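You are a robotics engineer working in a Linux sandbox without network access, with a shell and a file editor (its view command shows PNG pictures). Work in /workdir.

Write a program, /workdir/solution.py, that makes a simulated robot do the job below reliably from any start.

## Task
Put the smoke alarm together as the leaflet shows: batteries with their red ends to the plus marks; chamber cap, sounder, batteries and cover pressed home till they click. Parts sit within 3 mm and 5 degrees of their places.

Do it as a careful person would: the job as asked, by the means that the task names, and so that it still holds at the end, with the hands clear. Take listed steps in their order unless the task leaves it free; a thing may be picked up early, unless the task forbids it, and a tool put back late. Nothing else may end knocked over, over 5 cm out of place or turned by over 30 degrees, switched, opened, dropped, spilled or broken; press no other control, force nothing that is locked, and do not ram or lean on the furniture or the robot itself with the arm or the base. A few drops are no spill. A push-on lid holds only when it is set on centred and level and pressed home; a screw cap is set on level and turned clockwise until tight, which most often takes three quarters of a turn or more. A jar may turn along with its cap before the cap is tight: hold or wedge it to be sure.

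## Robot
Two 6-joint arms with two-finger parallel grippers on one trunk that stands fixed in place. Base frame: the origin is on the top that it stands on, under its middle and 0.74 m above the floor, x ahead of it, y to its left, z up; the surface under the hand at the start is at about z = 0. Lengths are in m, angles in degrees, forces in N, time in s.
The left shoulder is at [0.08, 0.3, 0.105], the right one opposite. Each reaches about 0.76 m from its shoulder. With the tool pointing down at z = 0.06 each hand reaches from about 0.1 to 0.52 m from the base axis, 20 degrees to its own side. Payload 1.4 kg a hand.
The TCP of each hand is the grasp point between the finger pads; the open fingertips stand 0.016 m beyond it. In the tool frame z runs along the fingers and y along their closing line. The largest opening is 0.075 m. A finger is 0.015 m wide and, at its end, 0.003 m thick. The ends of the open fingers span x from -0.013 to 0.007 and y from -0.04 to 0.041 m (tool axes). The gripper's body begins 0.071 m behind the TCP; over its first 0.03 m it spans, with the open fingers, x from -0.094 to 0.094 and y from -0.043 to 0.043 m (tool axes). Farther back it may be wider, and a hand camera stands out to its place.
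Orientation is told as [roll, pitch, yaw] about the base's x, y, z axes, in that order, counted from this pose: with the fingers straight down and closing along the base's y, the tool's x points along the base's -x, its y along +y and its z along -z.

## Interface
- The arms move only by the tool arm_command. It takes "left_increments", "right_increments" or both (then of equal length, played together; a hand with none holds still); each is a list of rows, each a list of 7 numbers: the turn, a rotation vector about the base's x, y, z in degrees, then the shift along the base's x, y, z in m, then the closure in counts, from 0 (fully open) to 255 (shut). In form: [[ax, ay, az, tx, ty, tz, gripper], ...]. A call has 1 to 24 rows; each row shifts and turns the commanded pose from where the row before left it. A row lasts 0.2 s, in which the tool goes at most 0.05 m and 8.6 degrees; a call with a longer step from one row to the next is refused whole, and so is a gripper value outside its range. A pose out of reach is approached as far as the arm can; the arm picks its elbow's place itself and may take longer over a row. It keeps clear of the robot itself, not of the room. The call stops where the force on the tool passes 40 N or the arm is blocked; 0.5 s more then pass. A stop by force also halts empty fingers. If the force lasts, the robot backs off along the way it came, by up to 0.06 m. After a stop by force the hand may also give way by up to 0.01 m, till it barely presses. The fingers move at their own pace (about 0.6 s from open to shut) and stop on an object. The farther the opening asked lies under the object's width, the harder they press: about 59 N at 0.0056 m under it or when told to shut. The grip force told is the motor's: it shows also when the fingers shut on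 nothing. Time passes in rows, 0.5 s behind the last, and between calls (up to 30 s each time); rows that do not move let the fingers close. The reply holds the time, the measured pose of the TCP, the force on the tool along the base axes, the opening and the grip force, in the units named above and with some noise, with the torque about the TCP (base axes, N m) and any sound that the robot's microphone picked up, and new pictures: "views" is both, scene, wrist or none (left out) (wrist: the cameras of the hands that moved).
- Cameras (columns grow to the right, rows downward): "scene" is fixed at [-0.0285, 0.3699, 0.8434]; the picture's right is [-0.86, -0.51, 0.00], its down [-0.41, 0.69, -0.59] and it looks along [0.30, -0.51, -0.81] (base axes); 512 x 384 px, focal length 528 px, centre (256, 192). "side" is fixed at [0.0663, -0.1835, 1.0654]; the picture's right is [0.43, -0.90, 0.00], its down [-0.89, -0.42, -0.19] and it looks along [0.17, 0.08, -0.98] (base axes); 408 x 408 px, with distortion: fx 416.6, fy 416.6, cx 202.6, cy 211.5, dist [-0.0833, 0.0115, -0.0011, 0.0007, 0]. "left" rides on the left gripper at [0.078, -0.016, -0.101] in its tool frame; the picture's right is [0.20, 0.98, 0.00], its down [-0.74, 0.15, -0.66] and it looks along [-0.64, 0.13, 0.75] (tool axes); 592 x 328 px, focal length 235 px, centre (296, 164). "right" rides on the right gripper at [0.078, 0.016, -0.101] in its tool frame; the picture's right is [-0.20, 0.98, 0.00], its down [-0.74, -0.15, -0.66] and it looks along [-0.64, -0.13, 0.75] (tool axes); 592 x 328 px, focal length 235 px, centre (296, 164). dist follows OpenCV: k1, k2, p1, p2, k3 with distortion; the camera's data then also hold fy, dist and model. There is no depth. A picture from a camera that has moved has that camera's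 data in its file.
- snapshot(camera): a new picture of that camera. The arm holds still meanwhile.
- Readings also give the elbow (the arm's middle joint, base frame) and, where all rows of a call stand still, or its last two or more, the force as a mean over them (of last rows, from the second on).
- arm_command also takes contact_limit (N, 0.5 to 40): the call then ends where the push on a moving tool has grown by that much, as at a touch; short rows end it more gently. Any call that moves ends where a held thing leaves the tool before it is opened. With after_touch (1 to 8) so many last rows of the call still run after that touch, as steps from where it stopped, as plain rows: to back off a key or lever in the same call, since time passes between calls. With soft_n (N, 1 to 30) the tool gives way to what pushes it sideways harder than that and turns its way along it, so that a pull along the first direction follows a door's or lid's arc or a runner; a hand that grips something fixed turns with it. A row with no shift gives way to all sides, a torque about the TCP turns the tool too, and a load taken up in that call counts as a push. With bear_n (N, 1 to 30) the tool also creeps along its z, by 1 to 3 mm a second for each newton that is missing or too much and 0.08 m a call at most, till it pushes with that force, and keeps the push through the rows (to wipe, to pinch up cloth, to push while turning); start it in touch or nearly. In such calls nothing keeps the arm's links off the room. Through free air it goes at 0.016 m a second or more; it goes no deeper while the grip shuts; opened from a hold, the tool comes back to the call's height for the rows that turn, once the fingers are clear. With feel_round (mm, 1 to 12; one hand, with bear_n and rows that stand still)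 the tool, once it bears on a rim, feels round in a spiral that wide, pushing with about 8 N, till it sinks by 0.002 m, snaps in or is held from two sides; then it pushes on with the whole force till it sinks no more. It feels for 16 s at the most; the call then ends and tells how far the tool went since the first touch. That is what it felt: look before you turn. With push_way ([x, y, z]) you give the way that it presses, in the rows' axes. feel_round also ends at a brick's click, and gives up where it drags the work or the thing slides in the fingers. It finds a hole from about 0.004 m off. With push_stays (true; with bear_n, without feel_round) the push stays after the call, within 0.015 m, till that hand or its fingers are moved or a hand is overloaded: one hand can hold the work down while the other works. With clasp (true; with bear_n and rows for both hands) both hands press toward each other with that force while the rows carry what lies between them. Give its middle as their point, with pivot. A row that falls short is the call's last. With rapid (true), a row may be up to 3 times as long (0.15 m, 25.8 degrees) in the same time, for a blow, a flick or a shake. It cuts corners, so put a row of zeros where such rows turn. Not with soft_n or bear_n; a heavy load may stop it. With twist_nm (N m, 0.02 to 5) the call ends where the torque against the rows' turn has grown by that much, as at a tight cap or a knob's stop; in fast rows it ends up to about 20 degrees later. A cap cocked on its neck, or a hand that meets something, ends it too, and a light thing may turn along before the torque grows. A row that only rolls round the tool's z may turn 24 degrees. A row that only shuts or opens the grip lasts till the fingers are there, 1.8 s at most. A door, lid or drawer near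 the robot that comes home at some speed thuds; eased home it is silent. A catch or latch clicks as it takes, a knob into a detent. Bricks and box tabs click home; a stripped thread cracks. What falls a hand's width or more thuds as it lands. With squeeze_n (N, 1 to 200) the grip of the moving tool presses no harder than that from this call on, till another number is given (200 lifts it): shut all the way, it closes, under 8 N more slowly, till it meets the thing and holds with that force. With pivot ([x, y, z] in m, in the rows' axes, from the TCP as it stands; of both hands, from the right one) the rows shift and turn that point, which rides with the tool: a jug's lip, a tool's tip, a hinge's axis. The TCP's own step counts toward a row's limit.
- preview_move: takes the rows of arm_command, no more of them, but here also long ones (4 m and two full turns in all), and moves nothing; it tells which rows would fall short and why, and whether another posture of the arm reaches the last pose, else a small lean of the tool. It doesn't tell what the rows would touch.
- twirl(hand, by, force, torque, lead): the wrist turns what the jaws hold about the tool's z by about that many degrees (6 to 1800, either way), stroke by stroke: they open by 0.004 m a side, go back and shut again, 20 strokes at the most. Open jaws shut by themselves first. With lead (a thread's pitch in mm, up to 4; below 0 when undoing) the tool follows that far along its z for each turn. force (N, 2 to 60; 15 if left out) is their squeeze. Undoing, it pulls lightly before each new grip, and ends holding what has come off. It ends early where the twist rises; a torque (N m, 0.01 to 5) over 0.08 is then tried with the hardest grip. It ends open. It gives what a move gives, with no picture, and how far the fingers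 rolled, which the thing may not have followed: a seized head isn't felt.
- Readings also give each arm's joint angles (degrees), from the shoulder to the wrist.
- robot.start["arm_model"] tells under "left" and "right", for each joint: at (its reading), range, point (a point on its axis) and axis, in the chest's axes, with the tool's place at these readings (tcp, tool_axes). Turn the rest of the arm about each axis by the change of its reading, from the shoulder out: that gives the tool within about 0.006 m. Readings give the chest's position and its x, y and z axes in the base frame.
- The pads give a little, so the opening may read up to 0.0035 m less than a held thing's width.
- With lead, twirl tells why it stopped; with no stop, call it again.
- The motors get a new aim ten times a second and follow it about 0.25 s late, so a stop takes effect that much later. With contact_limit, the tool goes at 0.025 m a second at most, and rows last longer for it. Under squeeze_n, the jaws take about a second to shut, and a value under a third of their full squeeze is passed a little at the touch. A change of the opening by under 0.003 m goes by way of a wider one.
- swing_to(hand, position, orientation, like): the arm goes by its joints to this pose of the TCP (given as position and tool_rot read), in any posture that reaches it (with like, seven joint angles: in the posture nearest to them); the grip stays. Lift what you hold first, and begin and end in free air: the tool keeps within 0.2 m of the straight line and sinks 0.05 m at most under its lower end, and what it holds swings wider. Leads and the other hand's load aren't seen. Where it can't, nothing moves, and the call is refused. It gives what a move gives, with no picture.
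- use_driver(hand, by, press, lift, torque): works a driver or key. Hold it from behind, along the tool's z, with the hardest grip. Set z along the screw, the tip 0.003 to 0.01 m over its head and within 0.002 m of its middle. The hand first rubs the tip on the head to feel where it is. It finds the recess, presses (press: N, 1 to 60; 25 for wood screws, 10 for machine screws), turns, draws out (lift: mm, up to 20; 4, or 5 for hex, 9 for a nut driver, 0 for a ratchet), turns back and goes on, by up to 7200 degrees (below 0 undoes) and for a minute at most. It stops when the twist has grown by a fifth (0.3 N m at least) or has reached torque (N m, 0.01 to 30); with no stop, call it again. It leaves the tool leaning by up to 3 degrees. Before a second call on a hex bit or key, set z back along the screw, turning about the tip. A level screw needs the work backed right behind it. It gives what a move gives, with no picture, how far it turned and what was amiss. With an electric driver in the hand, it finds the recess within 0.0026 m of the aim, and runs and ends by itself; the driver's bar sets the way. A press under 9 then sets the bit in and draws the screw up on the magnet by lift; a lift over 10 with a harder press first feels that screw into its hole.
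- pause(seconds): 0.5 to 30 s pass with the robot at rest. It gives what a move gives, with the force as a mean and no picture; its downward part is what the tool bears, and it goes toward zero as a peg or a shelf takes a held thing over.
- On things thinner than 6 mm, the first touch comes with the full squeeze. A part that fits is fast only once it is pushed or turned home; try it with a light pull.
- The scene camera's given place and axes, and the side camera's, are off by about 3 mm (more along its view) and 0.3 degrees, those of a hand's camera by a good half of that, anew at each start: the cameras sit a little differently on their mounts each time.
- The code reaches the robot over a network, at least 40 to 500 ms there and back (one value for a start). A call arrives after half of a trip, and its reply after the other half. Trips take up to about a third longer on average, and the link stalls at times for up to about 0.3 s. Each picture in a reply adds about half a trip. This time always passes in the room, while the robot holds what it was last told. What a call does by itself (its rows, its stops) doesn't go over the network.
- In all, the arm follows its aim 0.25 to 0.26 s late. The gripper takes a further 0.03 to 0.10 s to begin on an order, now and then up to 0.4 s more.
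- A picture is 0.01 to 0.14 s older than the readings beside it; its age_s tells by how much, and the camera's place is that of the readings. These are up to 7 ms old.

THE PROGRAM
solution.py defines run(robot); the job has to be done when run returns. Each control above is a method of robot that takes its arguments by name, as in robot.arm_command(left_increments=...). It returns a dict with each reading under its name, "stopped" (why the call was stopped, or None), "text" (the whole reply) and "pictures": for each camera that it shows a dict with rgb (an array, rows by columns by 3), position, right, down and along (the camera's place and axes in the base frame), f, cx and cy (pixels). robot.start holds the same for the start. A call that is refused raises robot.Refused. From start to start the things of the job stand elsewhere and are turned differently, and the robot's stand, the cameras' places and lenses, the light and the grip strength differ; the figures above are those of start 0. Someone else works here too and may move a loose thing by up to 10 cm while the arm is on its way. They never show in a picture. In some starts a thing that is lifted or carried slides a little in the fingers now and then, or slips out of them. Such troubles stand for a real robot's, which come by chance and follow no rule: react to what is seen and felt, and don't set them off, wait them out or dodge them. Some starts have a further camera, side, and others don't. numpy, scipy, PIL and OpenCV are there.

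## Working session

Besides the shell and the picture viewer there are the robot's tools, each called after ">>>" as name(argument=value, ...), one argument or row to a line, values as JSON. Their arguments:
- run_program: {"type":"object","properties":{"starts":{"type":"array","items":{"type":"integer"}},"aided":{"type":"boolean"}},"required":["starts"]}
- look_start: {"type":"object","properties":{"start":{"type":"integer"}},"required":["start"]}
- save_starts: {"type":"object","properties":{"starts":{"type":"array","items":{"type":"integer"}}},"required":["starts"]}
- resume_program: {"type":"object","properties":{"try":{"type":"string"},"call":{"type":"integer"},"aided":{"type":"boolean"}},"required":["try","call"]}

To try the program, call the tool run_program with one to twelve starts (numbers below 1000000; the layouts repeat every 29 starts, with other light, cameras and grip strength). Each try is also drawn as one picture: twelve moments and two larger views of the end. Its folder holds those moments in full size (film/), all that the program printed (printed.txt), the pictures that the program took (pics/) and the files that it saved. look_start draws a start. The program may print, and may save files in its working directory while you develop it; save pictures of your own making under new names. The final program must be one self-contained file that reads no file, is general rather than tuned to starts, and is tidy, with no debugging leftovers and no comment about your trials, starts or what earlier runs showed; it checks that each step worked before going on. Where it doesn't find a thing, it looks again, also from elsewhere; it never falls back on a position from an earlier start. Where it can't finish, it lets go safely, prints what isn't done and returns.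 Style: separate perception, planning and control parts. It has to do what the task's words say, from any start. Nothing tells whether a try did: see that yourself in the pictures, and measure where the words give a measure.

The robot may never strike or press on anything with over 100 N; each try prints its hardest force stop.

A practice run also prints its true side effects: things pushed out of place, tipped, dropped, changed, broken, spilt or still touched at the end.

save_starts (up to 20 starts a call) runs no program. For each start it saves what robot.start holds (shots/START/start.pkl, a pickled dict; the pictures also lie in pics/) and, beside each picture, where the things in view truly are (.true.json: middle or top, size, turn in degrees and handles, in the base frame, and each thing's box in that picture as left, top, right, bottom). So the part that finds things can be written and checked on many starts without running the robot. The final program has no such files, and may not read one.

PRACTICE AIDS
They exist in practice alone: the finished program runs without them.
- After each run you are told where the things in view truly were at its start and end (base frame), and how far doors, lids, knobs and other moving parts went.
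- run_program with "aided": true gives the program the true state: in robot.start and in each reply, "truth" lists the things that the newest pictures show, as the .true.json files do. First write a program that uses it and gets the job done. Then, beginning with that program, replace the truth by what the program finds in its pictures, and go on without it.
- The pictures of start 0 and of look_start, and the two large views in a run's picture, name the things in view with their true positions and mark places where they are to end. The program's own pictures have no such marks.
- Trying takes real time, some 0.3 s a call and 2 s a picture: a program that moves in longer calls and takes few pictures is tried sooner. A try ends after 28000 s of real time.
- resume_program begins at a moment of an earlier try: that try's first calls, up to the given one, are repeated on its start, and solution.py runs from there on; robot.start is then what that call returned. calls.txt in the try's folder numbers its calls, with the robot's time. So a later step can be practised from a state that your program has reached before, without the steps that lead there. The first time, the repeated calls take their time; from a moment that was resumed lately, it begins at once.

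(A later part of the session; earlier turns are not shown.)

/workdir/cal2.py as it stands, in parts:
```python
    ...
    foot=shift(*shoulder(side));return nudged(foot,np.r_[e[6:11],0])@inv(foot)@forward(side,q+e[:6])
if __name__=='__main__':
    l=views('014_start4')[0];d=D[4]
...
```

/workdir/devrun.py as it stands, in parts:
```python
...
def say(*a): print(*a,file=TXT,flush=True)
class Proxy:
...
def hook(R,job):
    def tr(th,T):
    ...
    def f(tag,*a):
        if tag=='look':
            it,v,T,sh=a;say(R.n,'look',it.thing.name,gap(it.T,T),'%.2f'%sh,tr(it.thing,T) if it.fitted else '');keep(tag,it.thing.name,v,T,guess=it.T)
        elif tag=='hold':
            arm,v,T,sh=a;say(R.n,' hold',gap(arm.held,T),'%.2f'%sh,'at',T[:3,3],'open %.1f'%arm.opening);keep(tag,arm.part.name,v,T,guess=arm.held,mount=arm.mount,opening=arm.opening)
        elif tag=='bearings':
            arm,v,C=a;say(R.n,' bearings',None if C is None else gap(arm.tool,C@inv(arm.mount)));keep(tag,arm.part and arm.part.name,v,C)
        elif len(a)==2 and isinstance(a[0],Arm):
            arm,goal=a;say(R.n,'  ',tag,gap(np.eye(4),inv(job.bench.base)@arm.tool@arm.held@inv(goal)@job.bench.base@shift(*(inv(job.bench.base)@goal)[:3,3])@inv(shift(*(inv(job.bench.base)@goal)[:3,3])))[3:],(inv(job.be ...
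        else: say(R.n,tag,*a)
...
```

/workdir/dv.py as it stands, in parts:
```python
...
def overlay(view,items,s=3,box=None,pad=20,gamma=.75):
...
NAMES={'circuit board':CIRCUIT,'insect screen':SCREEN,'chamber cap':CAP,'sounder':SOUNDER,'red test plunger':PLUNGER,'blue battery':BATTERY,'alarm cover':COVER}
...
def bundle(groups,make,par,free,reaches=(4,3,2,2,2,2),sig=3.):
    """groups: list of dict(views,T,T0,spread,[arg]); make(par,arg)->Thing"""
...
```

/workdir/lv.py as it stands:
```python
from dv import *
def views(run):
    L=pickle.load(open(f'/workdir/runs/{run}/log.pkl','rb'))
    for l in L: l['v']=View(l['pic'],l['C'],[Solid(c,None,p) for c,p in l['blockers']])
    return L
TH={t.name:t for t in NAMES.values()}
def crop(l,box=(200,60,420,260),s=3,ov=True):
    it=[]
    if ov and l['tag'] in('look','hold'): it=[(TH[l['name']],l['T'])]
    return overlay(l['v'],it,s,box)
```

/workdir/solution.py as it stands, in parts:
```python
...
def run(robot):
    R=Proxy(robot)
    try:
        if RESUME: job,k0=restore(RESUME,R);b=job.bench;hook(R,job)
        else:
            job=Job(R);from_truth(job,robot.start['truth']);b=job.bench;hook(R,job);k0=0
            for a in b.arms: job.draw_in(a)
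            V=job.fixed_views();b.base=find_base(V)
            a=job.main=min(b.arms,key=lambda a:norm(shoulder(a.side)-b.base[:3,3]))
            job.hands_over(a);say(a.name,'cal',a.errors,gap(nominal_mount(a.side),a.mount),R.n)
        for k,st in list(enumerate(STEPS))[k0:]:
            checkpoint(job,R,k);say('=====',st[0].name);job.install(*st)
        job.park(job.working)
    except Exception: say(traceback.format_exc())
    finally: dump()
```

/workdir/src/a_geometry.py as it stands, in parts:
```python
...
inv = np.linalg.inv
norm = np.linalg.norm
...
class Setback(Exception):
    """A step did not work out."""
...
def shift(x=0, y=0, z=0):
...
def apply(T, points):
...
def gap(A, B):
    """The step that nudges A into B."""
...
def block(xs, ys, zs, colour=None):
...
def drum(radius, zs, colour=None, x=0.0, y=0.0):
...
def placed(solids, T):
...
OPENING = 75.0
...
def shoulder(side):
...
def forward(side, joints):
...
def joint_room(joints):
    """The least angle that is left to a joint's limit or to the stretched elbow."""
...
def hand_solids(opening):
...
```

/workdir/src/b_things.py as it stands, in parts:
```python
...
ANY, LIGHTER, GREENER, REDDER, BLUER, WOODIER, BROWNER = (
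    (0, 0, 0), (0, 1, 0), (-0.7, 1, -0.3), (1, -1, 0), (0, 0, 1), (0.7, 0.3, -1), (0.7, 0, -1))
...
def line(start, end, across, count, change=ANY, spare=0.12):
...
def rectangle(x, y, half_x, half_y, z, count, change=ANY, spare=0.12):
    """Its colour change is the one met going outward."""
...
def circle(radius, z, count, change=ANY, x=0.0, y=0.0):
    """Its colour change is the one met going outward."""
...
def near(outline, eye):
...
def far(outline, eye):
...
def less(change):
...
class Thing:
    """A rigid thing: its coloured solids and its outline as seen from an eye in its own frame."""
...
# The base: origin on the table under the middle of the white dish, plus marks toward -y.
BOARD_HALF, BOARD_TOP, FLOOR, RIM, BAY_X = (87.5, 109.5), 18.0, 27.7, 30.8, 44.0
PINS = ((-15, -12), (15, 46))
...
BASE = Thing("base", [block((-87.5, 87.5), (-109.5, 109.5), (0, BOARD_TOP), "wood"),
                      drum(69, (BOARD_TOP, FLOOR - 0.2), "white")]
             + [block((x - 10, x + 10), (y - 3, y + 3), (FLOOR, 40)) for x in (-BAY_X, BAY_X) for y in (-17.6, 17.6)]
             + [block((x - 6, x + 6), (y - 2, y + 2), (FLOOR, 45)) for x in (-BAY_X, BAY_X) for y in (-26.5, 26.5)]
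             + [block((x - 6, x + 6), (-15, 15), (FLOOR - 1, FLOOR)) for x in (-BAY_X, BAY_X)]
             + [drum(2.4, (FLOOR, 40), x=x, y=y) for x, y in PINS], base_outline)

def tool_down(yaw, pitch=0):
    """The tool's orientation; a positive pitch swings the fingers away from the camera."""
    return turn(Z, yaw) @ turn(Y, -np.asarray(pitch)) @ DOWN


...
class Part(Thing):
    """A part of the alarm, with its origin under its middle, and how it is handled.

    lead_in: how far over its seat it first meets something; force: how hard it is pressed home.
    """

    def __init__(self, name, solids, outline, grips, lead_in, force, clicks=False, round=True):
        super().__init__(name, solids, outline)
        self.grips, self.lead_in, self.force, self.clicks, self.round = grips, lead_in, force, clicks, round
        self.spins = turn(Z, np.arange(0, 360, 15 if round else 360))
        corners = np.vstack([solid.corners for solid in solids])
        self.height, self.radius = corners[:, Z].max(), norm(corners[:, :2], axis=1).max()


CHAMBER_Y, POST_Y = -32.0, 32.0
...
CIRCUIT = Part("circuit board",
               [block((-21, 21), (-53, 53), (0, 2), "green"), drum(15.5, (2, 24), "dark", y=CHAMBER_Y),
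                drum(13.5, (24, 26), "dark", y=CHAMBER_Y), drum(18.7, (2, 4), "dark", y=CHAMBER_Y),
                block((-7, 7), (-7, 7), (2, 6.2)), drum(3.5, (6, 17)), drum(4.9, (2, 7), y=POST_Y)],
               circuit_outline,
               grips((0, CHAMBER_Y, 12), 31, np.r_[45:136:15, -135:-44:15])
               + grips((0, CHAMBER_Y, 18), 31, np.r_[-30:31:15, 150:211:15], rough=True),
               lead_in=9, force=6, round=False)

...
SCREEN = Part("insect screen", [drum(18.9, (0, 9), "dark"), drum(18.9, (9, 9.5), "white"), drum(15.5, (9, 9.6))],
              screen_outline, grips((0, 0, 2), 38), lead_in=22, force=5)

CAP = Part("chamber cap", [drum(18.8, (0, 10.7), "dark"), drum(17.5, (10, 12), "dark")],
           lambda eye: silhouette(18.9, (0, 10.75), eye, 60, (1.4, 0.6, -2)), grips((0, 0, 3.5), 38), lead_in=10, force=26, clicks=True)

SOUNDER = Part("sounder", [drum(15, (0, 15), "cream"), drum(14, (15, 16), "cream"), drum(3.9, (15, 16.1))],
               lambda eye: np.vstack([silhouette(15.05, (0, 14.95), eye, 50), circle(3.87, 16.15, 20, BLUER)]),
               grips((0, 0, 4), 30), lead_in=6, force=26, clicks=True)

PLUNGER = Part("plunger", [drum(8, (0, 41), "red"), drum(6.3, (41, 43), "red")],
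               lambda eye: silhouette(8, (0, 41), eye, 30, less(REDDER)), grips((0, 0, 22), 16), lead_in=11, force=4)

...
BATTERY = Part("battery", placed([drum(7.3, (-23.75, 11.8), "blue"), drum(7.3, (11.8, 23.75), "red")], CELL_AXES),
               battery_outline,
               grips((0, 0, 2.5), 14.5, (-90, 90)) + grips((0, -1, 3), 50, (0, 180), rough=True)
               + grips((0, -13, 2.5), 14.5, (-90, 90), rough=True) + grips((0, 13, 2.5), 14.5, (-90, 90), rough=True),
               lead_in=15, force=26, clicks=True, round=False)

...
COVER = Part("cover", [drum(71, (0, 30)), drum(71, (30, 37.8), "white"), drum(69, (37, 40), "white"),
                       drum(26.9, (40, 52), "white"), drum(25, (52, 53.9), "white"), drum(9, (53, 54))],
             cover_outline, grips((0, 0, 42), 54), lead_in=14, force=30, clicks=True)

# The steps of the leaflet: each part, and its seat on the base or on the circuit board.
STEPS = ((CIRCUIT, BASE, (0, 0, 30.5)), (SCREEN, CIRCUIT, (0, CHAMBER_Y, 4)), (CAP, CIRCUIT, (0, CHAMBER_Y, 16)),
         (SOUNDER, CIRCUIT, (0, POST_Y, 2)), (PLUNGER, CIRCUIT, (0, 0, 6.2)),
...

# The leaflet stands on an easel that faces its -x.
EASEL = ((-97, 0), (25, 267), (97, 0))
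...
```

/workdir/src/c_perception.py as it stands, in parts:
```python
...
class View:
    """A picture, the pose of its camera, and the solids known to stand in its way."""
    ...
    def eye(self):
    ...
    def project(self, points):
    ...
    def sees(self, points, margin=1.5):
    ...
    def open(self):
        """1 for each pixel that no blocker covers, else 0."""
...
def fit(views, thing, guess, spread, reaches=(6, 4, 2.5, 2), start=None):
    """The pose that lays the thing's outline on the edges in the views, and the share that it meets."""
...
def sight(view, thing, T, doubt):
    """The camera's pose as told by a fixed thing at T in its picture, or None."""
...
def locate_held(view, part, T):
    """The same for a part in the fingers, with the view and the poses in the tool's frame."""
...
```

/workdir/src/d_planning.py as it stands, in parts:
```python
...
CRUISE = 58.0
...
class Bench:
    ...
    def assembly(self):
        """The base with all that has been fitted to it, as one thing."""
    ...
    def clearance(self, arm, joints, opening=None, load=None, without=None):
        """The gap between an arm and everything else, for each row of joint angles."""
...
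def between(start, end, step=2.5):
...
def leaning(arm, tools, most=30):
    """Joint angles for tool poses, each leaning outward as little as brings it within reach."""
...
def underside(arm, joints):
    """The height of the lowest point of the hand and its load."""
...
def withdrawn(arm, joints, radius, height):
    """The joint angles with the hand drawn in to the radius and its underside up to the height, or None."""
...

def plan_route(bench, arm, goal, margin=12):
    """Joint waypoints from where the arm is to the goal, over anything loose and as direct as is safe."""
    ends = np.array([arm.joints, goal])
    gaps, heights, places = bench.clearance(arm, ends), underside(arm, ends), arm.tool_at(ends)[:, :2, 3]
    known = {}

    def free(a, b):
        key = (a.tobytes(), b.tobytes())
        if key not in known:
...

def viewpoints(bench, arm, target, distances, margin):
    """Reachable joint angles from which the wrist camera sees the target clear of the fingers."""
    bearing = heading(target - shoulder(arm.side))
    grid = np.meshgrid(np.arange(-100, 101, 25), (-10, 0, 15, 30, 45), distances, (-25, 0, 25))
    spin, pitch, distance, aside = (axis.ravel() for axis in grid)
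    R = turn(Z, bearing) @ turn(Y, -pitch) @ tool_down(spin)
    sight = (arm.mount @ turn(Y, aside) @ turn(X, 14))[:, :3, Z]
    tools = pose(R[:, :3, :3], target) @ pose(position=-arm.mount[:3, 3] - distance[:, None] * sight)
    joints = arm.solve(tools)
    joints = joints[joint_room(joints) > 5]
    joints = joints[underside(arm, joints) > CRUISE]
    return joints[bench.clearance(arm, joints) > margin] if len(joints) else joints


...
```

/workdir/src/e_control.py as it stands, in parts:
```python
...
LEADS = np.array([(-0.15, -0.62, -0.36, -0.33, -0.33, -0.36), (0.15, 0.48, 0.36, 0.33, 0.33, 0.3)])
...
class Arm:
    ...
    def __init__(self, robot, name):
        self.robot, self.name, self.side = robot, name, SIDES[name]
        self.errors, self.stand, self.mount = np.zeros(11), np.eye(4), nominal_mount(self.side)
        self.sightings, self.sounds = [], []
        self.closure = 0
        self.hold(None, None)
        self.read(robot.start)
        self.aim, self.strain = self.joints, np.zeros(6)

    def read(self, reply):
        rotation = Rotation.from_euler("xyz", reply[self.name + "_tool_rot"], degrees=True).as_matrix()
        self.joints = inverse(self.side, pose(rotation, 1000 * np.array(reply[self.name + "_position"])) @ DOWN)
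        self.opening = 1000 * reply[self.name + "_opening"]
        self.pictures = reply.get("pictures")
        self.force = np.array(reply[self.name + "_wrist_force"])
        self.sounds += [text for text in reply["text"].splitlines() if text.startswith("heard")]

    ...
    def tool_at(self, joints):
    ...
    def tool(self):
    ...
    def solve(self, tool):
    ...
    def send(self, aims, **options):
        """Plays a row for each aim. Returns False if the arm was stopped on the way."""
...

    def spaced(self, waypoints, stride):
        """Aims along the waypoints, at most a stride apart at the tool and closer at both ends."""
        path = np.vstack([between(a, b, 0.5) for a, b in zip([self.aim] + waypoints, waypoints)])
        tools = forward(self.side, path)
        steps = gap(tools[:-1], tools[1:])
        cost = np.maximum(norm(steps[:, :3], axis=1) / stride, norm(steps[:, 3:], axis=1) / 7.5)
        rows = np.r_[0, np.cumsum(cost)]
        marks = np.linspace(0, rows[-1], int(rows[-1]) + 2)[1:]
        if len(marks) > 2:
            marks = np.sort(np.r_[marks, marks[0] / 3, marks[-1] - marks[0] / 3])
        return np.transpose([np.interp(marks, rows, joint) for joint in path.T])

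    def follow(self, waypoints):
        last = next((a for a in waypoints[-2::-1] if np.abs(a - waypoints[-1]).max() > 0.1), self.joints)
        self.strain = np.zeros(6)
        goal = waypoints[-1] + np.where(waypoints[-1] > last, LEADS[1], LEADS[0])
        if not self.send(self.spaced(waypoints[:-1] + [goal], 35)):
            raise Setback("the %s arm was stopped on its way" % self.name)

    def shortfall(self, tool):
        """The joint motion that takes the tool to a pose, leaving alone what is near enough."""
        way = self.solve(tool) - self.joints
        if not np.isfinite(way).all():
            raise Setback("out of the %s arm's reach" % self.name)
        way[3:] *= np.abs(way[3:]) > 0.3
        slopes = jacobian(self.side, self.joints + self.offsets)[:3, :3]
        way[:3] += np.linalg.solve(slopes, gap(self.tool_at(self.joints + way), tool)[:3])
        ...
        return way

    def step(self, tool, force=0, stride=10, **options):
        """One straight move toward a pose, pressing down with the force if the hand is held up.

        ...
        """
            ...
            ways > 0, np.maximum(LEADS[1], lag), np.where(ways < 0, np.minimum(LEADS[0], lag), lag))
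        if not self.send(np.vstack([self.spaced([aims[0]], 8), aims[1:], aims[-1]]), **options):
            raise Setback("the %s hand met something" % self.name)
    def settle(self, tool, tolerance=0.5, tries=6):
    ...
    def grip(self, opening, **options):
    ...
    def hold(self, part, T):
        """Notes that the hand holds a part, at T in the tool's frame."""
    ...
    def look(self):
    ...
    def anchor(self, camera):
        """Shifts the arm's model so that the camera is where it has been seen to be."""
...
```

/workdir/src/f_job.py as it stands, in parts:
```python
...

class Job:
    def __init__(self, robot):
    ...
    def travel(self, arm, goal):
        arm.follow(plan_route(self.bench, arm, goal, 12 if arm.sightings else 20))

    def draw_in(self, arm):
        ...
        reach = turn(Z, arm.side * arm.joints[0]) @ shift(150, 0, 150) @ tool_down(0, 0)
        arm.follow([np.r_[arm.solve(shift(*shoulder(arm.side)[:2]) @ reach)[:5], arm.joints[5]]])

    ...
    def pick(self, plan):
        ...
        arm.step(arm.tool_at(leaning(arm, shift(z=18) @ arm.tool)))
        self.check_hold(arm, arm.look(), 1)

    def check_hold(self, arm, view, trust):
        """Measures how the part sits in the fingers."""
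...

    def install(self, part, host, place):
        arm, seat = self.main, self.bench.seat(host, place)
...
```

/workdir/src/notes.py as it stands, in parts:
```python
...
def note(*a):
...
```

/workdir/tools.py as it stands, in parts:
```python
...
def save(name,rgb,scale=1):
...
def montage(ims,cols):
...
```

View /workdir/tmp/a.png

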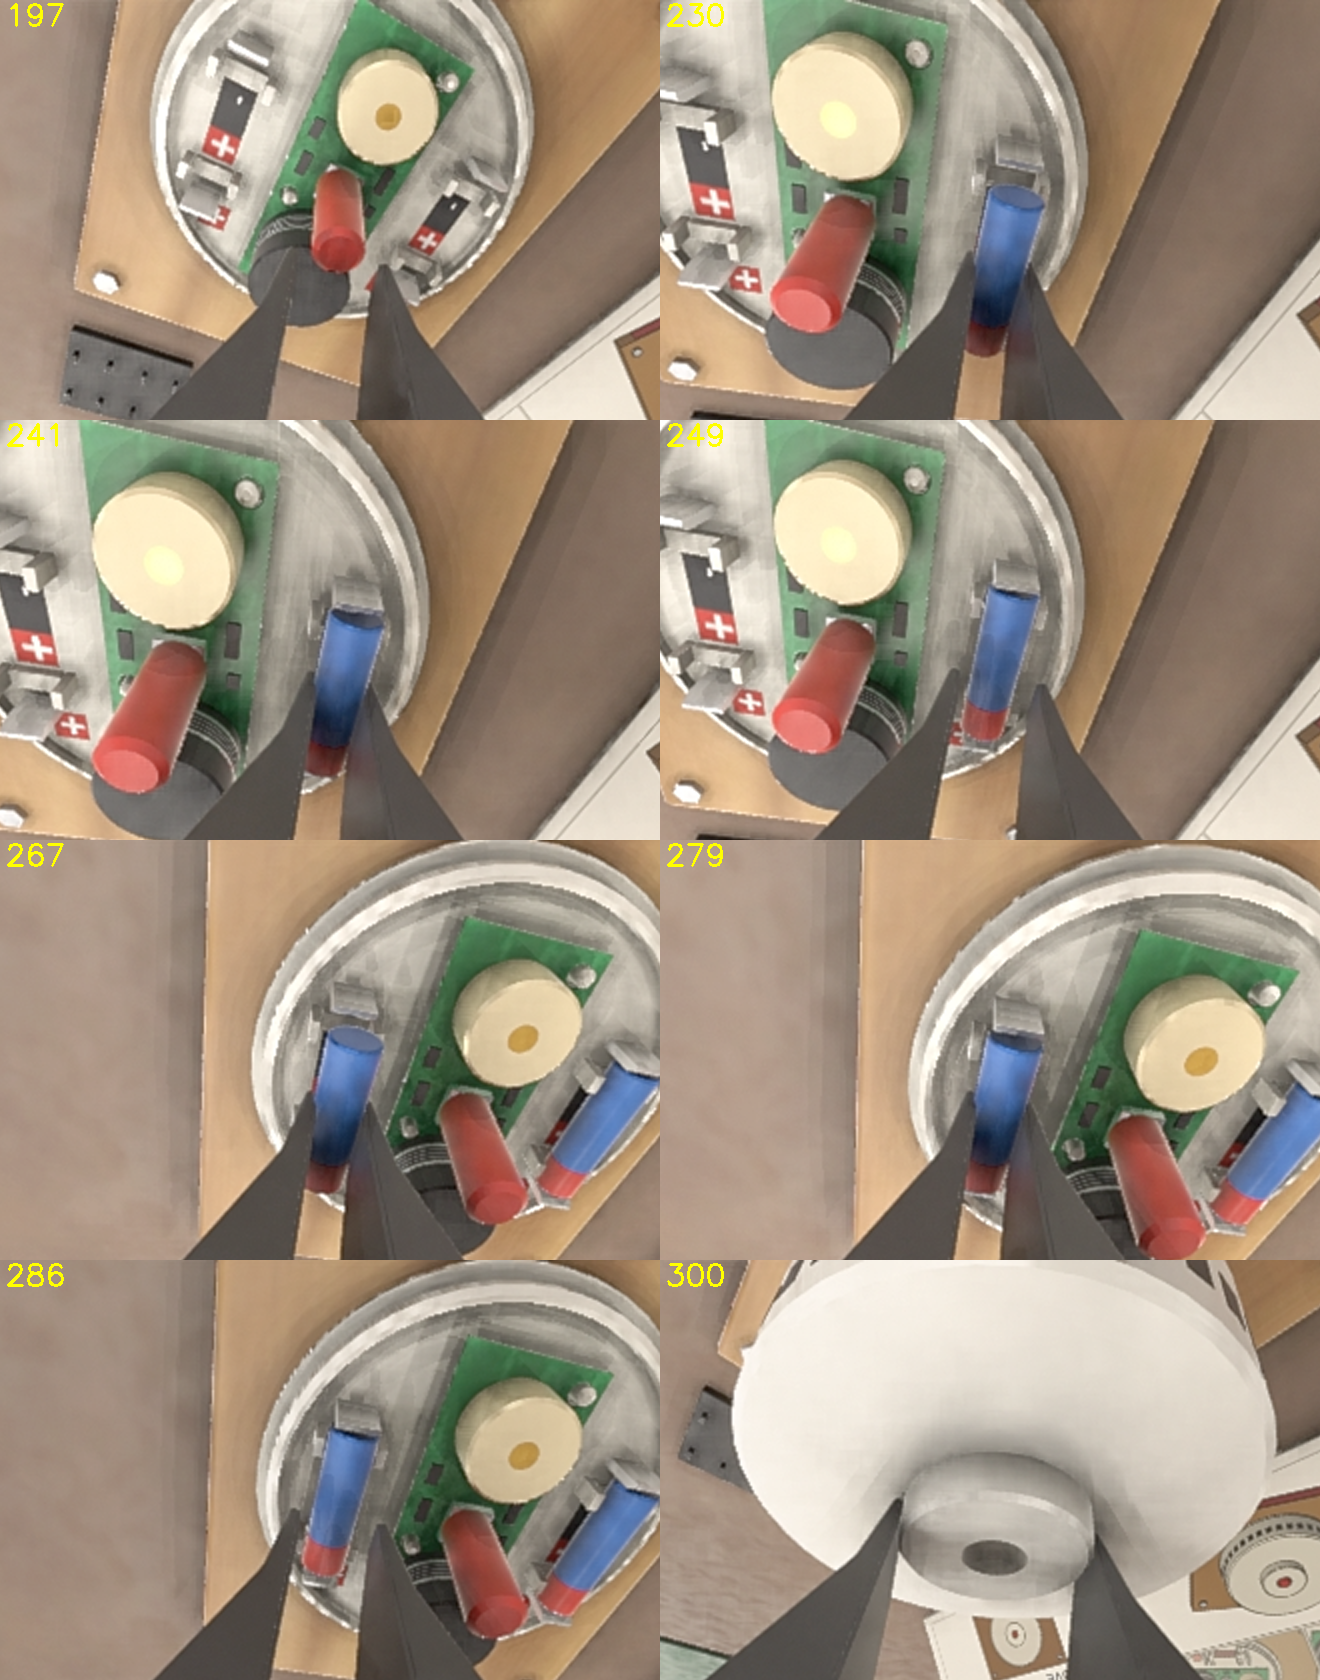

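```bash
cd /workdir; ls runs/017_start10/film; sed -n 286,323p runs/017_start10/calls.txt | awk '{printf "%s:%s ",$1,$2}'; rm -f tmp/a.png; python3 -c "
from lv import *
L=views('017_start10')
S=[l for l in L if l['tag'] in('bearings','look') and l['n'] in(289,300,302,314,322)]
ims=[]
for l in S[:5]:
    im=overlay(l['v'],[(BASE,l['base'])] if l['tag']=='bearings' else [],1);cv2.putText(im,str(l['n']),(5,25),0,1,(255,255,0),2);ims.append(im)
ims.append(cv2.imread(sorted(glob.glob('runs/017_start10/film/*'))[-2])[:,:,::-1][:400,:592])
save('a.png',montage(ims,2))"
```

```text
00_0s.png
01_23s.png
02_49s.png
03_76s.png
04_100s.png
05_127s.png
06_161s.png
07_202s.png
08_253s.png
09_318s.png
10_394s.png
11_462s.png
286:408.8 287:410.8 288:414.6 289:415.4 290:417.5 291:418.3 292:420.2 293:421.0 294:422.1 295:423.1 296:425.0 297:426.2 298:427.1 299:431.1 300:431.9 301:434.2 302:435.0 303:436.4 304:437.6 305:438.8 306:439.8 307:440.8 308:441.9 309:442.9 310:443.9 311:445.1 312:446.1 313:447.1 314:448.0 315:449.3 316:450.5 317:451.7 318:453.8 319:454.6 320:456.0 321:458.0 322:458.8 323:462.4 
```

View /workdir/tmp/a.png

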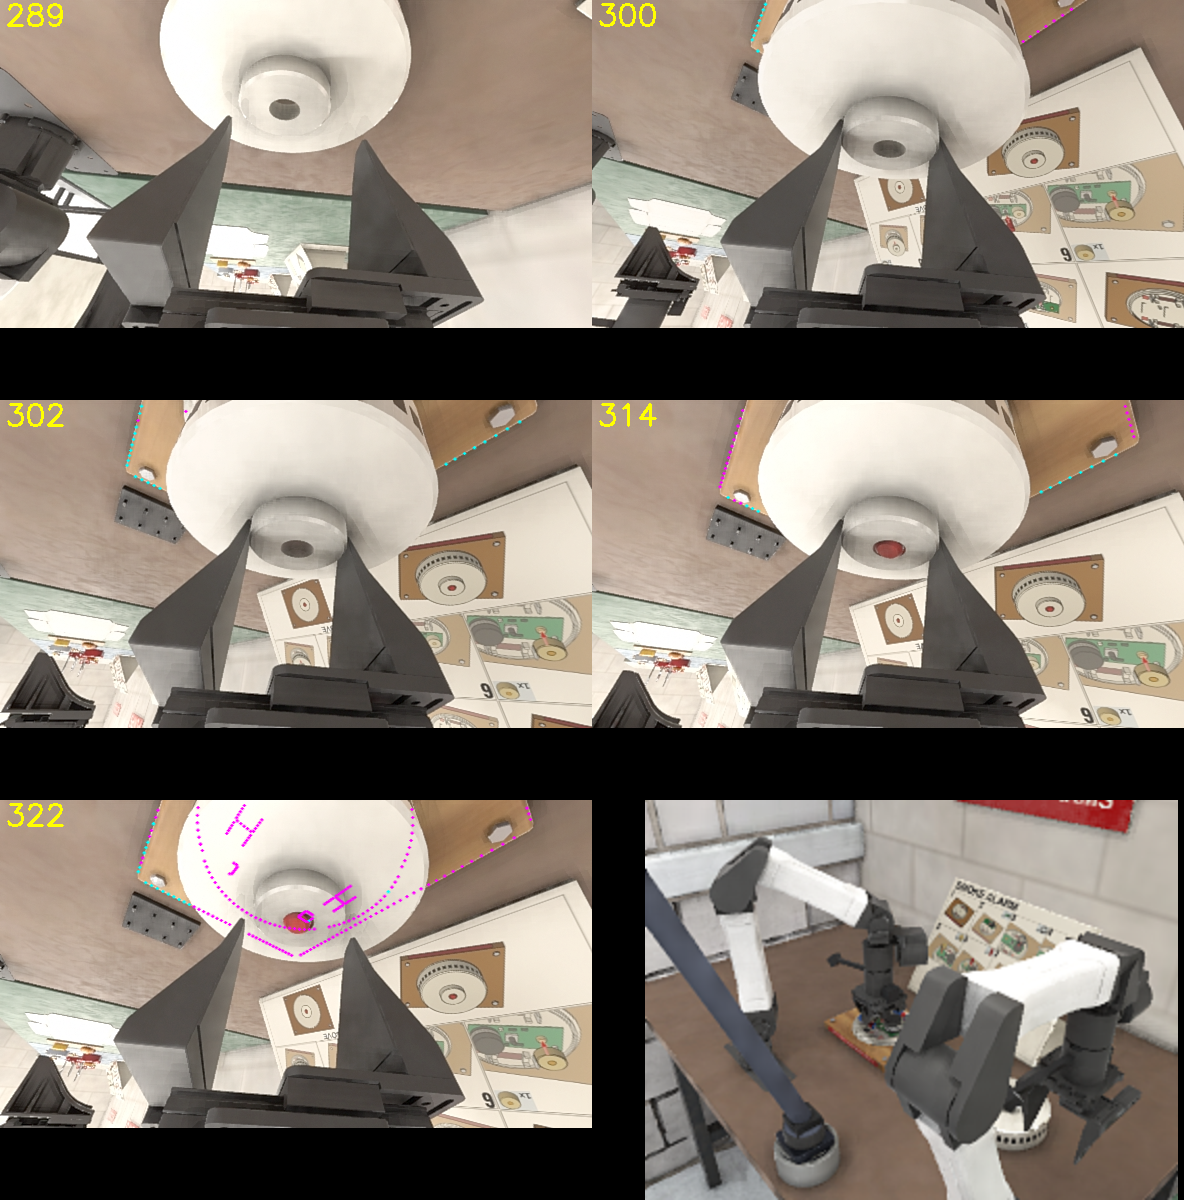

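```bash
cd /workdir; rm -f tmp/a.png; cat > t5.py <<'E'
from lv import *
L=[l for r in('017_start10','017_start4','014_start10') for l in views(r) if l['tag']=='bearings' and l['T'] is not None and l['name']!='cover' and len(l['fitted'])<8]
for l in L: l['w']=View(l['pic'],inv(l['base'])@l['T'],placed(l['v'].blockers,inv(l['base'])@l['T']@inv(l['C'])))
if __name__=='__main__':
    ims=[]
    for cx,cy in((-75,-97),(75,-97),(-75,97),(75,97)):
        c=[l for l in L if l['w'].sees(np.array([(cx+a,cy+b,20.) for a in(-14,14) for b in(-14,14)])).all()]
        for l in c[::max(1,len(c)//4)][:4]:
            g=np.mgrid[-24:24:.15,-24:24:.15];P=np.dstack([cx+g[1],cy-g[0],np.full(g[0].shape,18.)])
            im=cv2.remap(l['w'].rgb,l['w'].project(P).astype(np.float32),None,cv2.INTER_CUBIC).clip(0,255).astype(np.uint8)
            for k in range(-20,21,10): im[int(160+k/.15),::4]=im[::4,int(160+k/.15)]=(0,0,255)
            e=l['w'].eye;cv2.putText(im,'%d,%d eye %d %d %d'%(cx,cy,*e),(3,15),0,.5,(0,0,0),2);ims.append(im)
    save('a.png',montage(ims,4))
E
python3 t5.py
```

```text
(no output)
```

View /workdir/tmp/a.png

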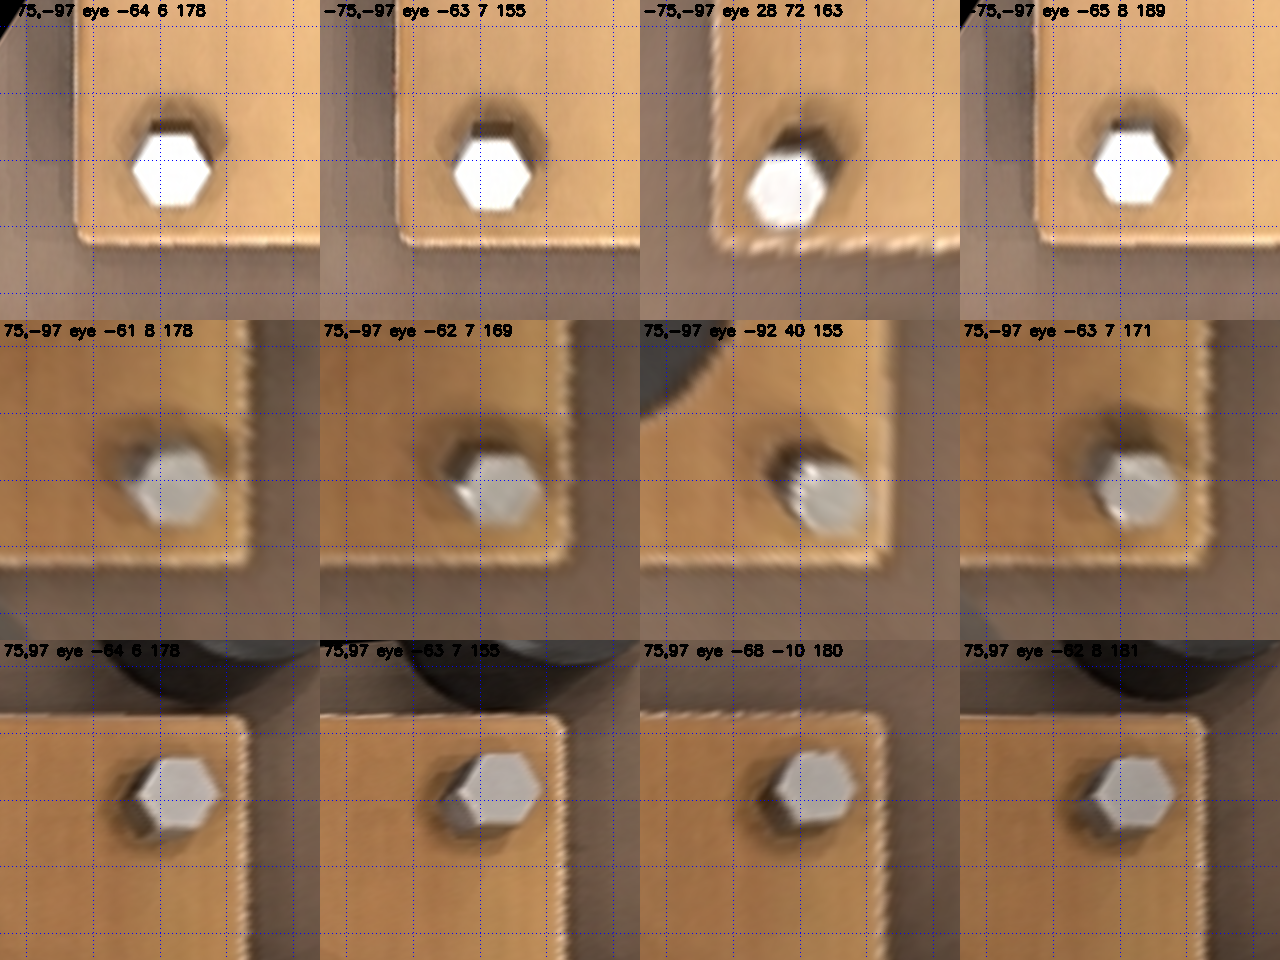

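```bash
cd /workdir; cat > t6.py <<'E'
from t5 import *
import b_things as B
L2=[l for l in L if len(l['fitted'])<=5][::2]
def make(p,arg=None):
    def o(eye):
        rim = circle(p['rr'], p['rz'], 90, less(BLUER))
        steepness = ((rim[:, :3] - eye) * rim[:, 6:9]).sum(1) / (eye[Z] - RIM)
        E=[far(rectangle(0,0,p['hx'],p['hy'],p['hz'],36,less(WOODIER),.04),eye),near(rectangle(0,0,p['nx'],p['ny'],.4,16,less(WOODIER),.04),eye),rim[steepness>.45],circle(p['or'],p['oz'],90,WOODIER)]
        for x in (-BAY_X, BAY_X):
            strip = np.vstack([rectangle(x, -10, 5.8, 6, FLOOR, 5, LIGHTER), rectangle(x, 5, 5.8, 9, FLOOR, 7, LIGHTER)])
            plus = rectangle(np.copysign(38.27, x), -36.45, 5.3, 5.3, FLOOR, 5, LIGHTER)
            E += [strip[strip[:, 6] != 0], plus, line((x - 6, -3.1, FLOOR), (x + 6, -3.1, FLOOR), (0, -1, 0), 5, REDDER)]
        for a in(-1,1):
            for b in(-1,1): E+=[far(circle(p['br'],p['bz'],6,WOODIER,a*p['bx'],b*p['by']),eye)]*3
        return np.vstack(E)
    return Thing('b',BASE.solids,o)
G=[]
for l in L2:
    v=l['w'];v.blockers+=[s for n,T in l['fitted'] for s in placed(TH[n].solids,inv(l['base'])@T)]
    G.append(dict(views=[v],T0=np.eye(4),T=np.eye(4),spread=np.array([3,3,3,1,1,1.])))
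par=dict(rr=66.9,rz=30.8,hx=87.5,hy=109.5,hz=18,nx=87.5,ny=109.5,oz=19.9,br=5.1,bz=22,bx=73,by=95);par['or']=71.2
par=bundle(G,make,par,['hx','hy','hz','nx','ny','br','bz','bx','by','oz','or','rr'],(3,2,2,2));print(len(G))
E
python3 t6.py
```

```text
3 med 0.182 share 0.84
2 med 0.141 share 0.91
2 med 0.145 share 0.91
2 med 0.146 share 0.92
hx=87.22(0.05), hy=109.11(0.07), hz=18.33(0.07), nx=87.50(3.00), ny=109.50(3.00), br=5.08(0.06), bz=23.29(0.11), bx=72.99(0.05), by=94.88(0.06), oz=22.39(0.09), or=71.39(0.03), rr=66.81(0.03)
30
```

```bash
cd /workdir; python3 - <<'E'
p='src/b_things.py';s=open(p).read()
a=s.index('BOARD_HALF, BOARD_TOP, FLOOR');b=s.index('def tool_down')
s=s[:a]+'''BOARD_HALF, BOARD_TOP, FLANGE, FLOOR, RIM, BAY_X = (87.2, 109.1), 18.3, 22.3, 27.7, 30.8, 44.0
PINS = ((-15, -12), (15, 46))
BOLTS = [(x, y) for x in (-73, 73) for y in (-94.9, 94.9)]


def base_outline(eye):
    rim = circle(66.8, RIM, 90, less(BLUER))
    steepness = ((rim[:, :3] - eye) * rim[:, 6:9]).sum(1) / (eye[Z] - RIM)
    edges = [far(rectangle(0, 0, *BOARD_HALF, BOARD_TOP, 36, less(WOODIER), 0.04), eye),
             near(rectangle(0, 0, *BOARD_HALF, 0.4, 16, less(WOODIER), 0.04), eye), rim[steepness > 0.45],
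             far(circle(71.4, FLANGE, 90, WOODIER), eye), near(circle(71.4, BOARD_TOP, 90, WOODIER), eye)]
    edges += [far(circle(5.1, 23.3, 6, WOODIER, x, y), eye) for x, y in BOLTS] * 3
    for x in (-BAY_X, BAY_X):
        strip = np.vstack([rectangle(x, -10, 5.8, 6, FLOOR, 5, LIGHTER), rectangle(x, 5, 5.8, 9, FLOOR, 7, LIGHTER)])
        plus = rectangle(np.copysign(38.27, x), -36.45, 5.3, 5.3, FLOOR, 5, LIGHTER)
        edges += [strip[strip[:, 6] != 0], plus, line((x - 6, -3.1, FLOOR), (x + 6, -3.1, FLOOR), (0, -1, 0), 5, REDDER)]
    return np.vstack(edges)


BASE = Thing("base", [block((-87.2, 87.2), (-109.1, 109.1), (0, BOARD_TOP), "wood"),
                      drum(69, (BOARD_TOP, FLOOR - 0.2), "white")]
             + [block((x - 10, x + 10), (y - 3, y + 3), (FLOOR, 40)) for x in (-BAY_X, BAY_X) for y in (-17.6, 17.6)]
             + [block((x - 6, x + 6), (y - 2, y + 2), (FLOOR, 45)) for x in (-BAY_X, BAY_X) for y in (-26.5, 26.5)]
             + [block((x - 6, x + 6), (-15, 15), (FLOOR - 1, FLOOR)) for x in (-BAY_X, BAY_X)]
             + [drum(2.4, (FLOOR, 40), x=x, y=y) for x, y in PINS], base_outline)


'''+s[b:]
s=s.replace('drum(18.7, (2, 4), "dark", y=CHAMBER_Y)','drum(18.7, (2, 7), "dark", y=CHAMBER_Y)')
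a=s.index('STEPS = (');b=s.index('# The leaflet stands')
s=s[:a]+'''STEPS = ((CIRCUIT, BASE, (0, 0, 30.7)), (SCREEN, CIRCUIT, (0, CHAMBER_Y, 7)), (CAP, CIRCUIT, (0, CHAMBER_Y, 16.5)),
         (SOUNDER, CIRCUIT, (0, POST_Y, 2)), (PLUNGER, CIRCUIT, (0, 0, 6.2)),
         (BATTERY, BASE, (BAY_X, 1, 29.8)), (BATTERY, BASE, (-BAY_X, 1, 29.8)), (COVER, BASE, (0, 0, FLANGE)))

'''+s[b:]
s=s.replace('''    lead_in: how far over its seat it first meets something; force: how hard it is pressed home.
    """

    def __init__(self, name, solids, outline, grips, lead_in, force, clicks=False, round=True):
        super().__init__(name, solids, outline)
        self.grips, self.lead_in, self.force, self.clicks, self.round = grips, lead_in, force, clicks, round''','''    lead_in: how far over its seat it first meets something; catch: how far over its seat
    it may come to rest when it has found its way in.
    """

    def __init__(self, name, solids, outline, grips, lead_in, catch, clicks=False, round=True):
        super().__init__(name, solids, outline)
        self.grips, self.lead_in, self.catch, self.clicks, self.round = grips, lead_in, catch, clicks, round''')
s=s.replace('lead_in=9, force=6','lead_in=9, catch=4').replace('lead_in=22, force=5','lead_in=19, catch=6').replace('lead_in=10, force=26','lead_in=10, catch=5').replace('lead_in=6, force=26','lead_in=6, catch=3.5').replace('lead_in=11, force=4','lead_in=11, catch=5').replace('lead_in=15, force=26','lead_in=15, catch=9').replace('lead_in=14, force=30','lead_in=12, catch=6.5')
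open(p,'w').write(s)

p='src/d_planning.py';s=open(p).read()
a=s.index('def plan_route');b=s.index('def viewpoints')
s=s[:a]+'''def headroom(bench, arm, joints, margin):
    """Waypoints from a posture straight up, as far as it takes for the hand to be well clear."""
    column = leaning(arm, shift(z=np.arange(0, 127, 6)) @ arm.tool_at(joints))
    column[0] = joints
    column = column[np.cumprod(np.r_[1, joint_room(column[1:]) > 1]) > 0]
    gaps = bench.clearance(arm, column)
    column, gaps = (array[np.cumprod(gaps > min(gaps[0] - 3, 3)) > 0] for array in (column, gaps))
    merit = np.minimum(gaps, margin + 2) + np.minimum(underside(arm, column) - CRUISE, 0)
    return column[:np.argmax(merit > merit.max() - 1) + 1]


def crossing(bench, arm, ends, margin):
    """Joint waypoints between two postures, over anything loose and as direct as is safe."""
    gaps, heights, known = bench.clearance(arm, ends), underside(arm, ends), {}

    def free(a, b):
        key = (a.tobytes(), b.tobytes())
        if key not in known:
            path = between(a, b)
            away = np.abs(path[:, None] - ends).max(-1)
            known[key] = ((underside(arm, path) >= np.minimum(CRUISE - 2, (heights - 2 + away).min(-1))).all()
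                          and (bench.clearance(arm, path) >= np.minimum(margin, (gaps - 2 + 0.3 * away).min(-1))).all())
        return known[key]

    def way_out(joints, radius, height):
        via = withdrawn(arm, joints, radius, height)
        for corner in (joints, withdrawn(arm, joints, 999, height), withdrawn(arm, joints, radius, 0)):
            if via is not None and corner is not None and free(joints, corner) and free(corner, via):
                return [corner, via]

    options = [(radius, height) for radius in (999, 380, 320, 260, 210, 170) for height in (0, 66, 80, 100, 125, 155)]
    for radius, height in sorted(options, key=lambda option: option[1] + max(0, 400 - option[0]) / 3):
        out, back = way_out(ends[0], radius, height), way_out(ends[1], radius, height)
        if out and back:
            a, b = out[-1], back[-1]
            for corner in (a, np.r_[a[0], b[1:]], np.r_[b[0], a[1:]]):
                if free(a, corner) and free(corner, b):
                    return out + [corner] + back[::-1]
    vias = np.random.default_rng(0).uniform((-40, -45, 60, 0, 90, -100), (110, 30, 150, 40, 90, 100), (400, 6))
    vias[:, 3] += 180 - vias[:, 1] - vias[:, 2] - 10
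    vias = vias[joint_room(vias) > 3]
    vias = vias[bench.clearance(arm, vias) > margin]
    firsts, lasts = ([via for via in vias[np.argsort(norm(vias - end, axis=1))[:60]] if free(end, via)][:12] for end in ends)
    for a, b in sorted(((a, b) for a in firsts for b in lasts), key=lambda pair: norm(pair[0] - pair[1])):
        if free(a, b):
            return [a, b]
    raise Setback("there is no free way for the %s arm" % arm.name)


def plan_route(bench, arm, goal, margin):
    """Legs of joint waypoints from where the arm is to the goal: up, across and down."""
    up, down = headroom(bench, arm, arm.joints, margin), headroom(bench, arm, goal, margin)[::-1]
    corners = [up[-1]] + crossing(bench, arm, np.array([up[-1], down[0]]), margin) + [down[0]]
    legs = [up] + [np.array(pair) for pair in zip(corners, corners[1:])] + [down]
    return [leg for leg in legs if np.abs(leg[0] - leg[-1]).max() > 0.05]


'''+s[b:]
open(p,'w').write(s)

p='src/e_control.py';s=open(p).read()
a=s.index('    def spaced(');b=s.index('    def shortfall')
s=s[:a]+'''    def spaced(self, waypoints, stride):
        """Aims along the waypoints, at most a stride apart at the tool and closer at both ends."""
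        path = np.vstack([between(a, b, 0.5) for a, b in zip(waypoints, waypoints[1:])])
        tools = forward(self.side, path)
        steps = gap(tools[:-1], tools[1:])
        cost = np.maximum(norm(steps[:, :3], axis=1) / stride, norm(steps[:, 3:], axis=1) / 7.5)
        rows = np.r_[0, np.cumsum(cost)]
        marks = np.linspace(0, rows[-1], int(rows[-1]) + 2)[1:]
        if len(marks) > 1:
            marks = np.sort(np.r_[marks, marks[0] / 3, marks[-1] - marks[0] / 3])
        return np.transpose([np.interp(marks, rows, joint) for joint in path.T])

    def follow(self, legs):
        """Moves along legs of joint waypoints, slowing down at the end of each."""
        if legs:
            legs = [np.array(leg) for leg in legs]
            legs[-1][-1] += np.where(legs[-1][-1] > legs[-1][-2], LEADS[1], LEADS[0])
            legs[0][0], self.strain = self.aim, np.zeros(6)
            if not self.send(np.vstack([self.spaced(leg, 30) for leg in legs])):
                raise Setback("the %s arm was stopped on its way" % self.name)

'''+s[b:]
s=s.replace('self.spaced([aims[0]], 8)','self.spaced([self.aim, aims[0]], 8)')
open(p,'w').write(s)

p='src/f_job.py';s=open(p).read()
s=s.replace('arm.follow([np.r_[arm.solve(shift(*shoulder(arm.side)[:2]) @ reach)[:5], arm.joints[5]]])','arm.follow([[arm.joints, np.r_[arm.solve(shift(*shoulder(arm.side)[:2]) @ reach)[:5], arm.joints[5]]]])')
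s=s.replace('12 if arm.sightings else 20','14 if arm.sightings else 22')
a=s.index('    def check_hold');b=s.index('    def install')
s=s[:a]+'''    def check_hold(self, arm, view):
        """Measures how the part sits in the fingers."""
        T, share = locate_held(View(view.picture, arm.mount, hand_solids(arm.opening)), arm.part, arm.held)
        note("hold", arm, view, T, share)
        if share > 0.65:
            arm.hold(arm.part, T)

    def release(self, plan):
        arm, item = plan.arm, plan.item
        item.T = arm.tool @ arm.held
        arm.grip(min(plan.grip.width + 7, OPENING))
        arm.hold(None, None)
        arm.step(arm.tool_at(leaning(arm, shift(z=item.thing.height + 12 - plan.grip.tips[Z]) @ arm.tool)))

    def set_down(self, plan):
        arm = plan.arm
        self.travel(arm, leaning(arm, shift(z=14) @ plan.goal @ inv(arm.held)))
        self.lower(arm, plan.goal, -12)
        self.release(plan)

    def height(self, arm, goal):
        return (inv(goal) @ arm.tool @ arm.held)[Z, 3]

    def lower(self, arm, goal, last):
        """Lowers the held part over a goal until it rests on something or is down to the last height."""
        stalls = 0
        while stalls < 2 and self.height(arm, goal) > last:
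            before = self.height(arm, goal)
            arm.step(shift(z=before - 2.5) @ goal @ inv(arm.held), force=2 * stalls)
            stalls = stalls + 1 if before - self.height(arm, goal) < 0.7 else 0
            note("lower", arm, goal)

    def take_bearings(self, arm):
        """Ties the arm's model to the base as the camera sees it, and checks on what the hand holds."""
        view = arm.look()
        if arm.part:
            self.check_hold(arm, view)
            view.blockers += placed(arm.part.solids, arm.tool @ arm.held)
        camera = sight(view, self.bench.assembly(), self.bench.base, 3)
        note("bearings", arm, view, camera)
        if camera is not None:
            arm.anchor(camera)
            view = View(view.picture, camera, placed(view.blockers, camera @ inv(view.T)))
        return view

    def press(self, arm, seat):
        """Presses ever harder until there has been a click, and then once more."""
        for force in range(6, 35, 4):
            clicked = arm.clicks
            arm.step(shift(z=self.height(arm, seat) - 1) @ seat @ inv(arm.held), force=force)
            note("press %d" % force, arm, seat)
            if clicked:
                break
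        arm.step(arm.tool, force=1)

    def insert(self, plan):
        arm, item, part, seat = plan.arm, plan.item, plan.item.thing, plan.goal
        hovers = leaning(arm, shift(z=np.arange(part.lead_in + 12, 95, 4)) @ seat @ inv(arm.held))
        self.travel(arm, hovers[np.argmax(self.bench.clearance(arm, hovers) > 7)])
        self.take_bearings(arm)
        arm.clicks = 0
        for aside in PROBES:
            goal = shift(*aside) @ seat
            arm.step(shift(z=part.lead_in + 4) @ goal @ inv(arm.held))
            self.take_bearings(arm)
            arm.settle(shift(z=part.lead_in + 2) @ goal @ inv(arm.held), 0.4, 3)
            self.lower(arm, goal, -6 if part.clicks else 2)
            self.take_bearings(arm)
            if part.clicks and (arm.clicks or self.height(arm, seat) < part.catch):
                self.press(arm, seat)
                self.take_bearings(arm)
            note("seated", arm, seat)
            if arm.clicks if part.clicks else self.height(arm, seat) < part.catch:
                break
        else:
            raise Setback("the %s does not go in" % part.name)
        self.release(plan)
        item.T, item.fitted = seat, True
        view = self.take_bearings(arm)
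        T, share = fit([view], part, seat, (2, 2, 2, 1, 1, 1))
        note("look", item, view, T, share)
        if part is CIRCUIT:
            item.T = T

'''+s[b:]
s=s.replace('self.check_hold(arm, arm.look(), 1)','self.check_hold(arm, arm.look())')
s=s.replace('class Job:','''# Where a part is tried, relative to its seat, until it goes in.
PROBES = ((0, 0), (0, 0), (1.5, 0), (-1.5, 0), (0, 1.5), (0, -1.5))


class Job:''')
open(p,'w').write(s)
p='src/e_control.py';s=open(p).read()
s=s.replace('self.sightings, self.sounds = [], []','self.sightings, self.clicks = [], 0').replace('''self.sounds += [text for text in reply["text"].splitlines() if text.startswith("heard")]''','''self.clicks += any(text.startswith("heard") and ("snap" in text or "click" in text) for text in reply["text"].splitlines())''')
open(p,'w').write(s)
p='devrun.py';s=open(p).read()
s=s.replace("""'at',T[:3,3],'open %.1f'%arm.opening)""","""'at',T[:3,3],'open %.1f'%arm.opening,tr(arm.part,arm.tool@T))""")
s+='''
def report(job,R):
    R.r.snapshot(camera='scene');t=R.r.snapshot(camera='side' if 'side' in R.start['pictures'] else 'scene').get('truth') or []
    say('TRUE',*['%s%s y%d t%d;'%(x['name'].split()[-1],apply(inv(job.bench.base),1000*np.array(x['centre'])).round(),x['yaw'],x['tilt']) for x in t if x['name'] in NAMES and norm(1000*np.array(x['centre'])[:2]-job.bench.base[:2,3])<80]);R.n+=2
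'''
open(p,'w').write(s)
E
sed -i 's/checkpoint(job,R,k);say/k>5 and report(job,R);checkpoint(job,R,k);say/; s/        job.park(job.working)/        job.park(job.working);report(job,R)/' solution.py; python3 t.py 0 4 10
```

```text
0 right 0/21 -10/14 0/18 0/18 0/18 0/16 20/11 -20/12 1.5s
4 right -10/16 0/18 0/17 0/14 0/20 0/17 0/15 0/21 1.2s
10 left 0/21 0/18 0/18 10/13 0/21 Rm-10er/17 0/18 -10/16 2.8s
```

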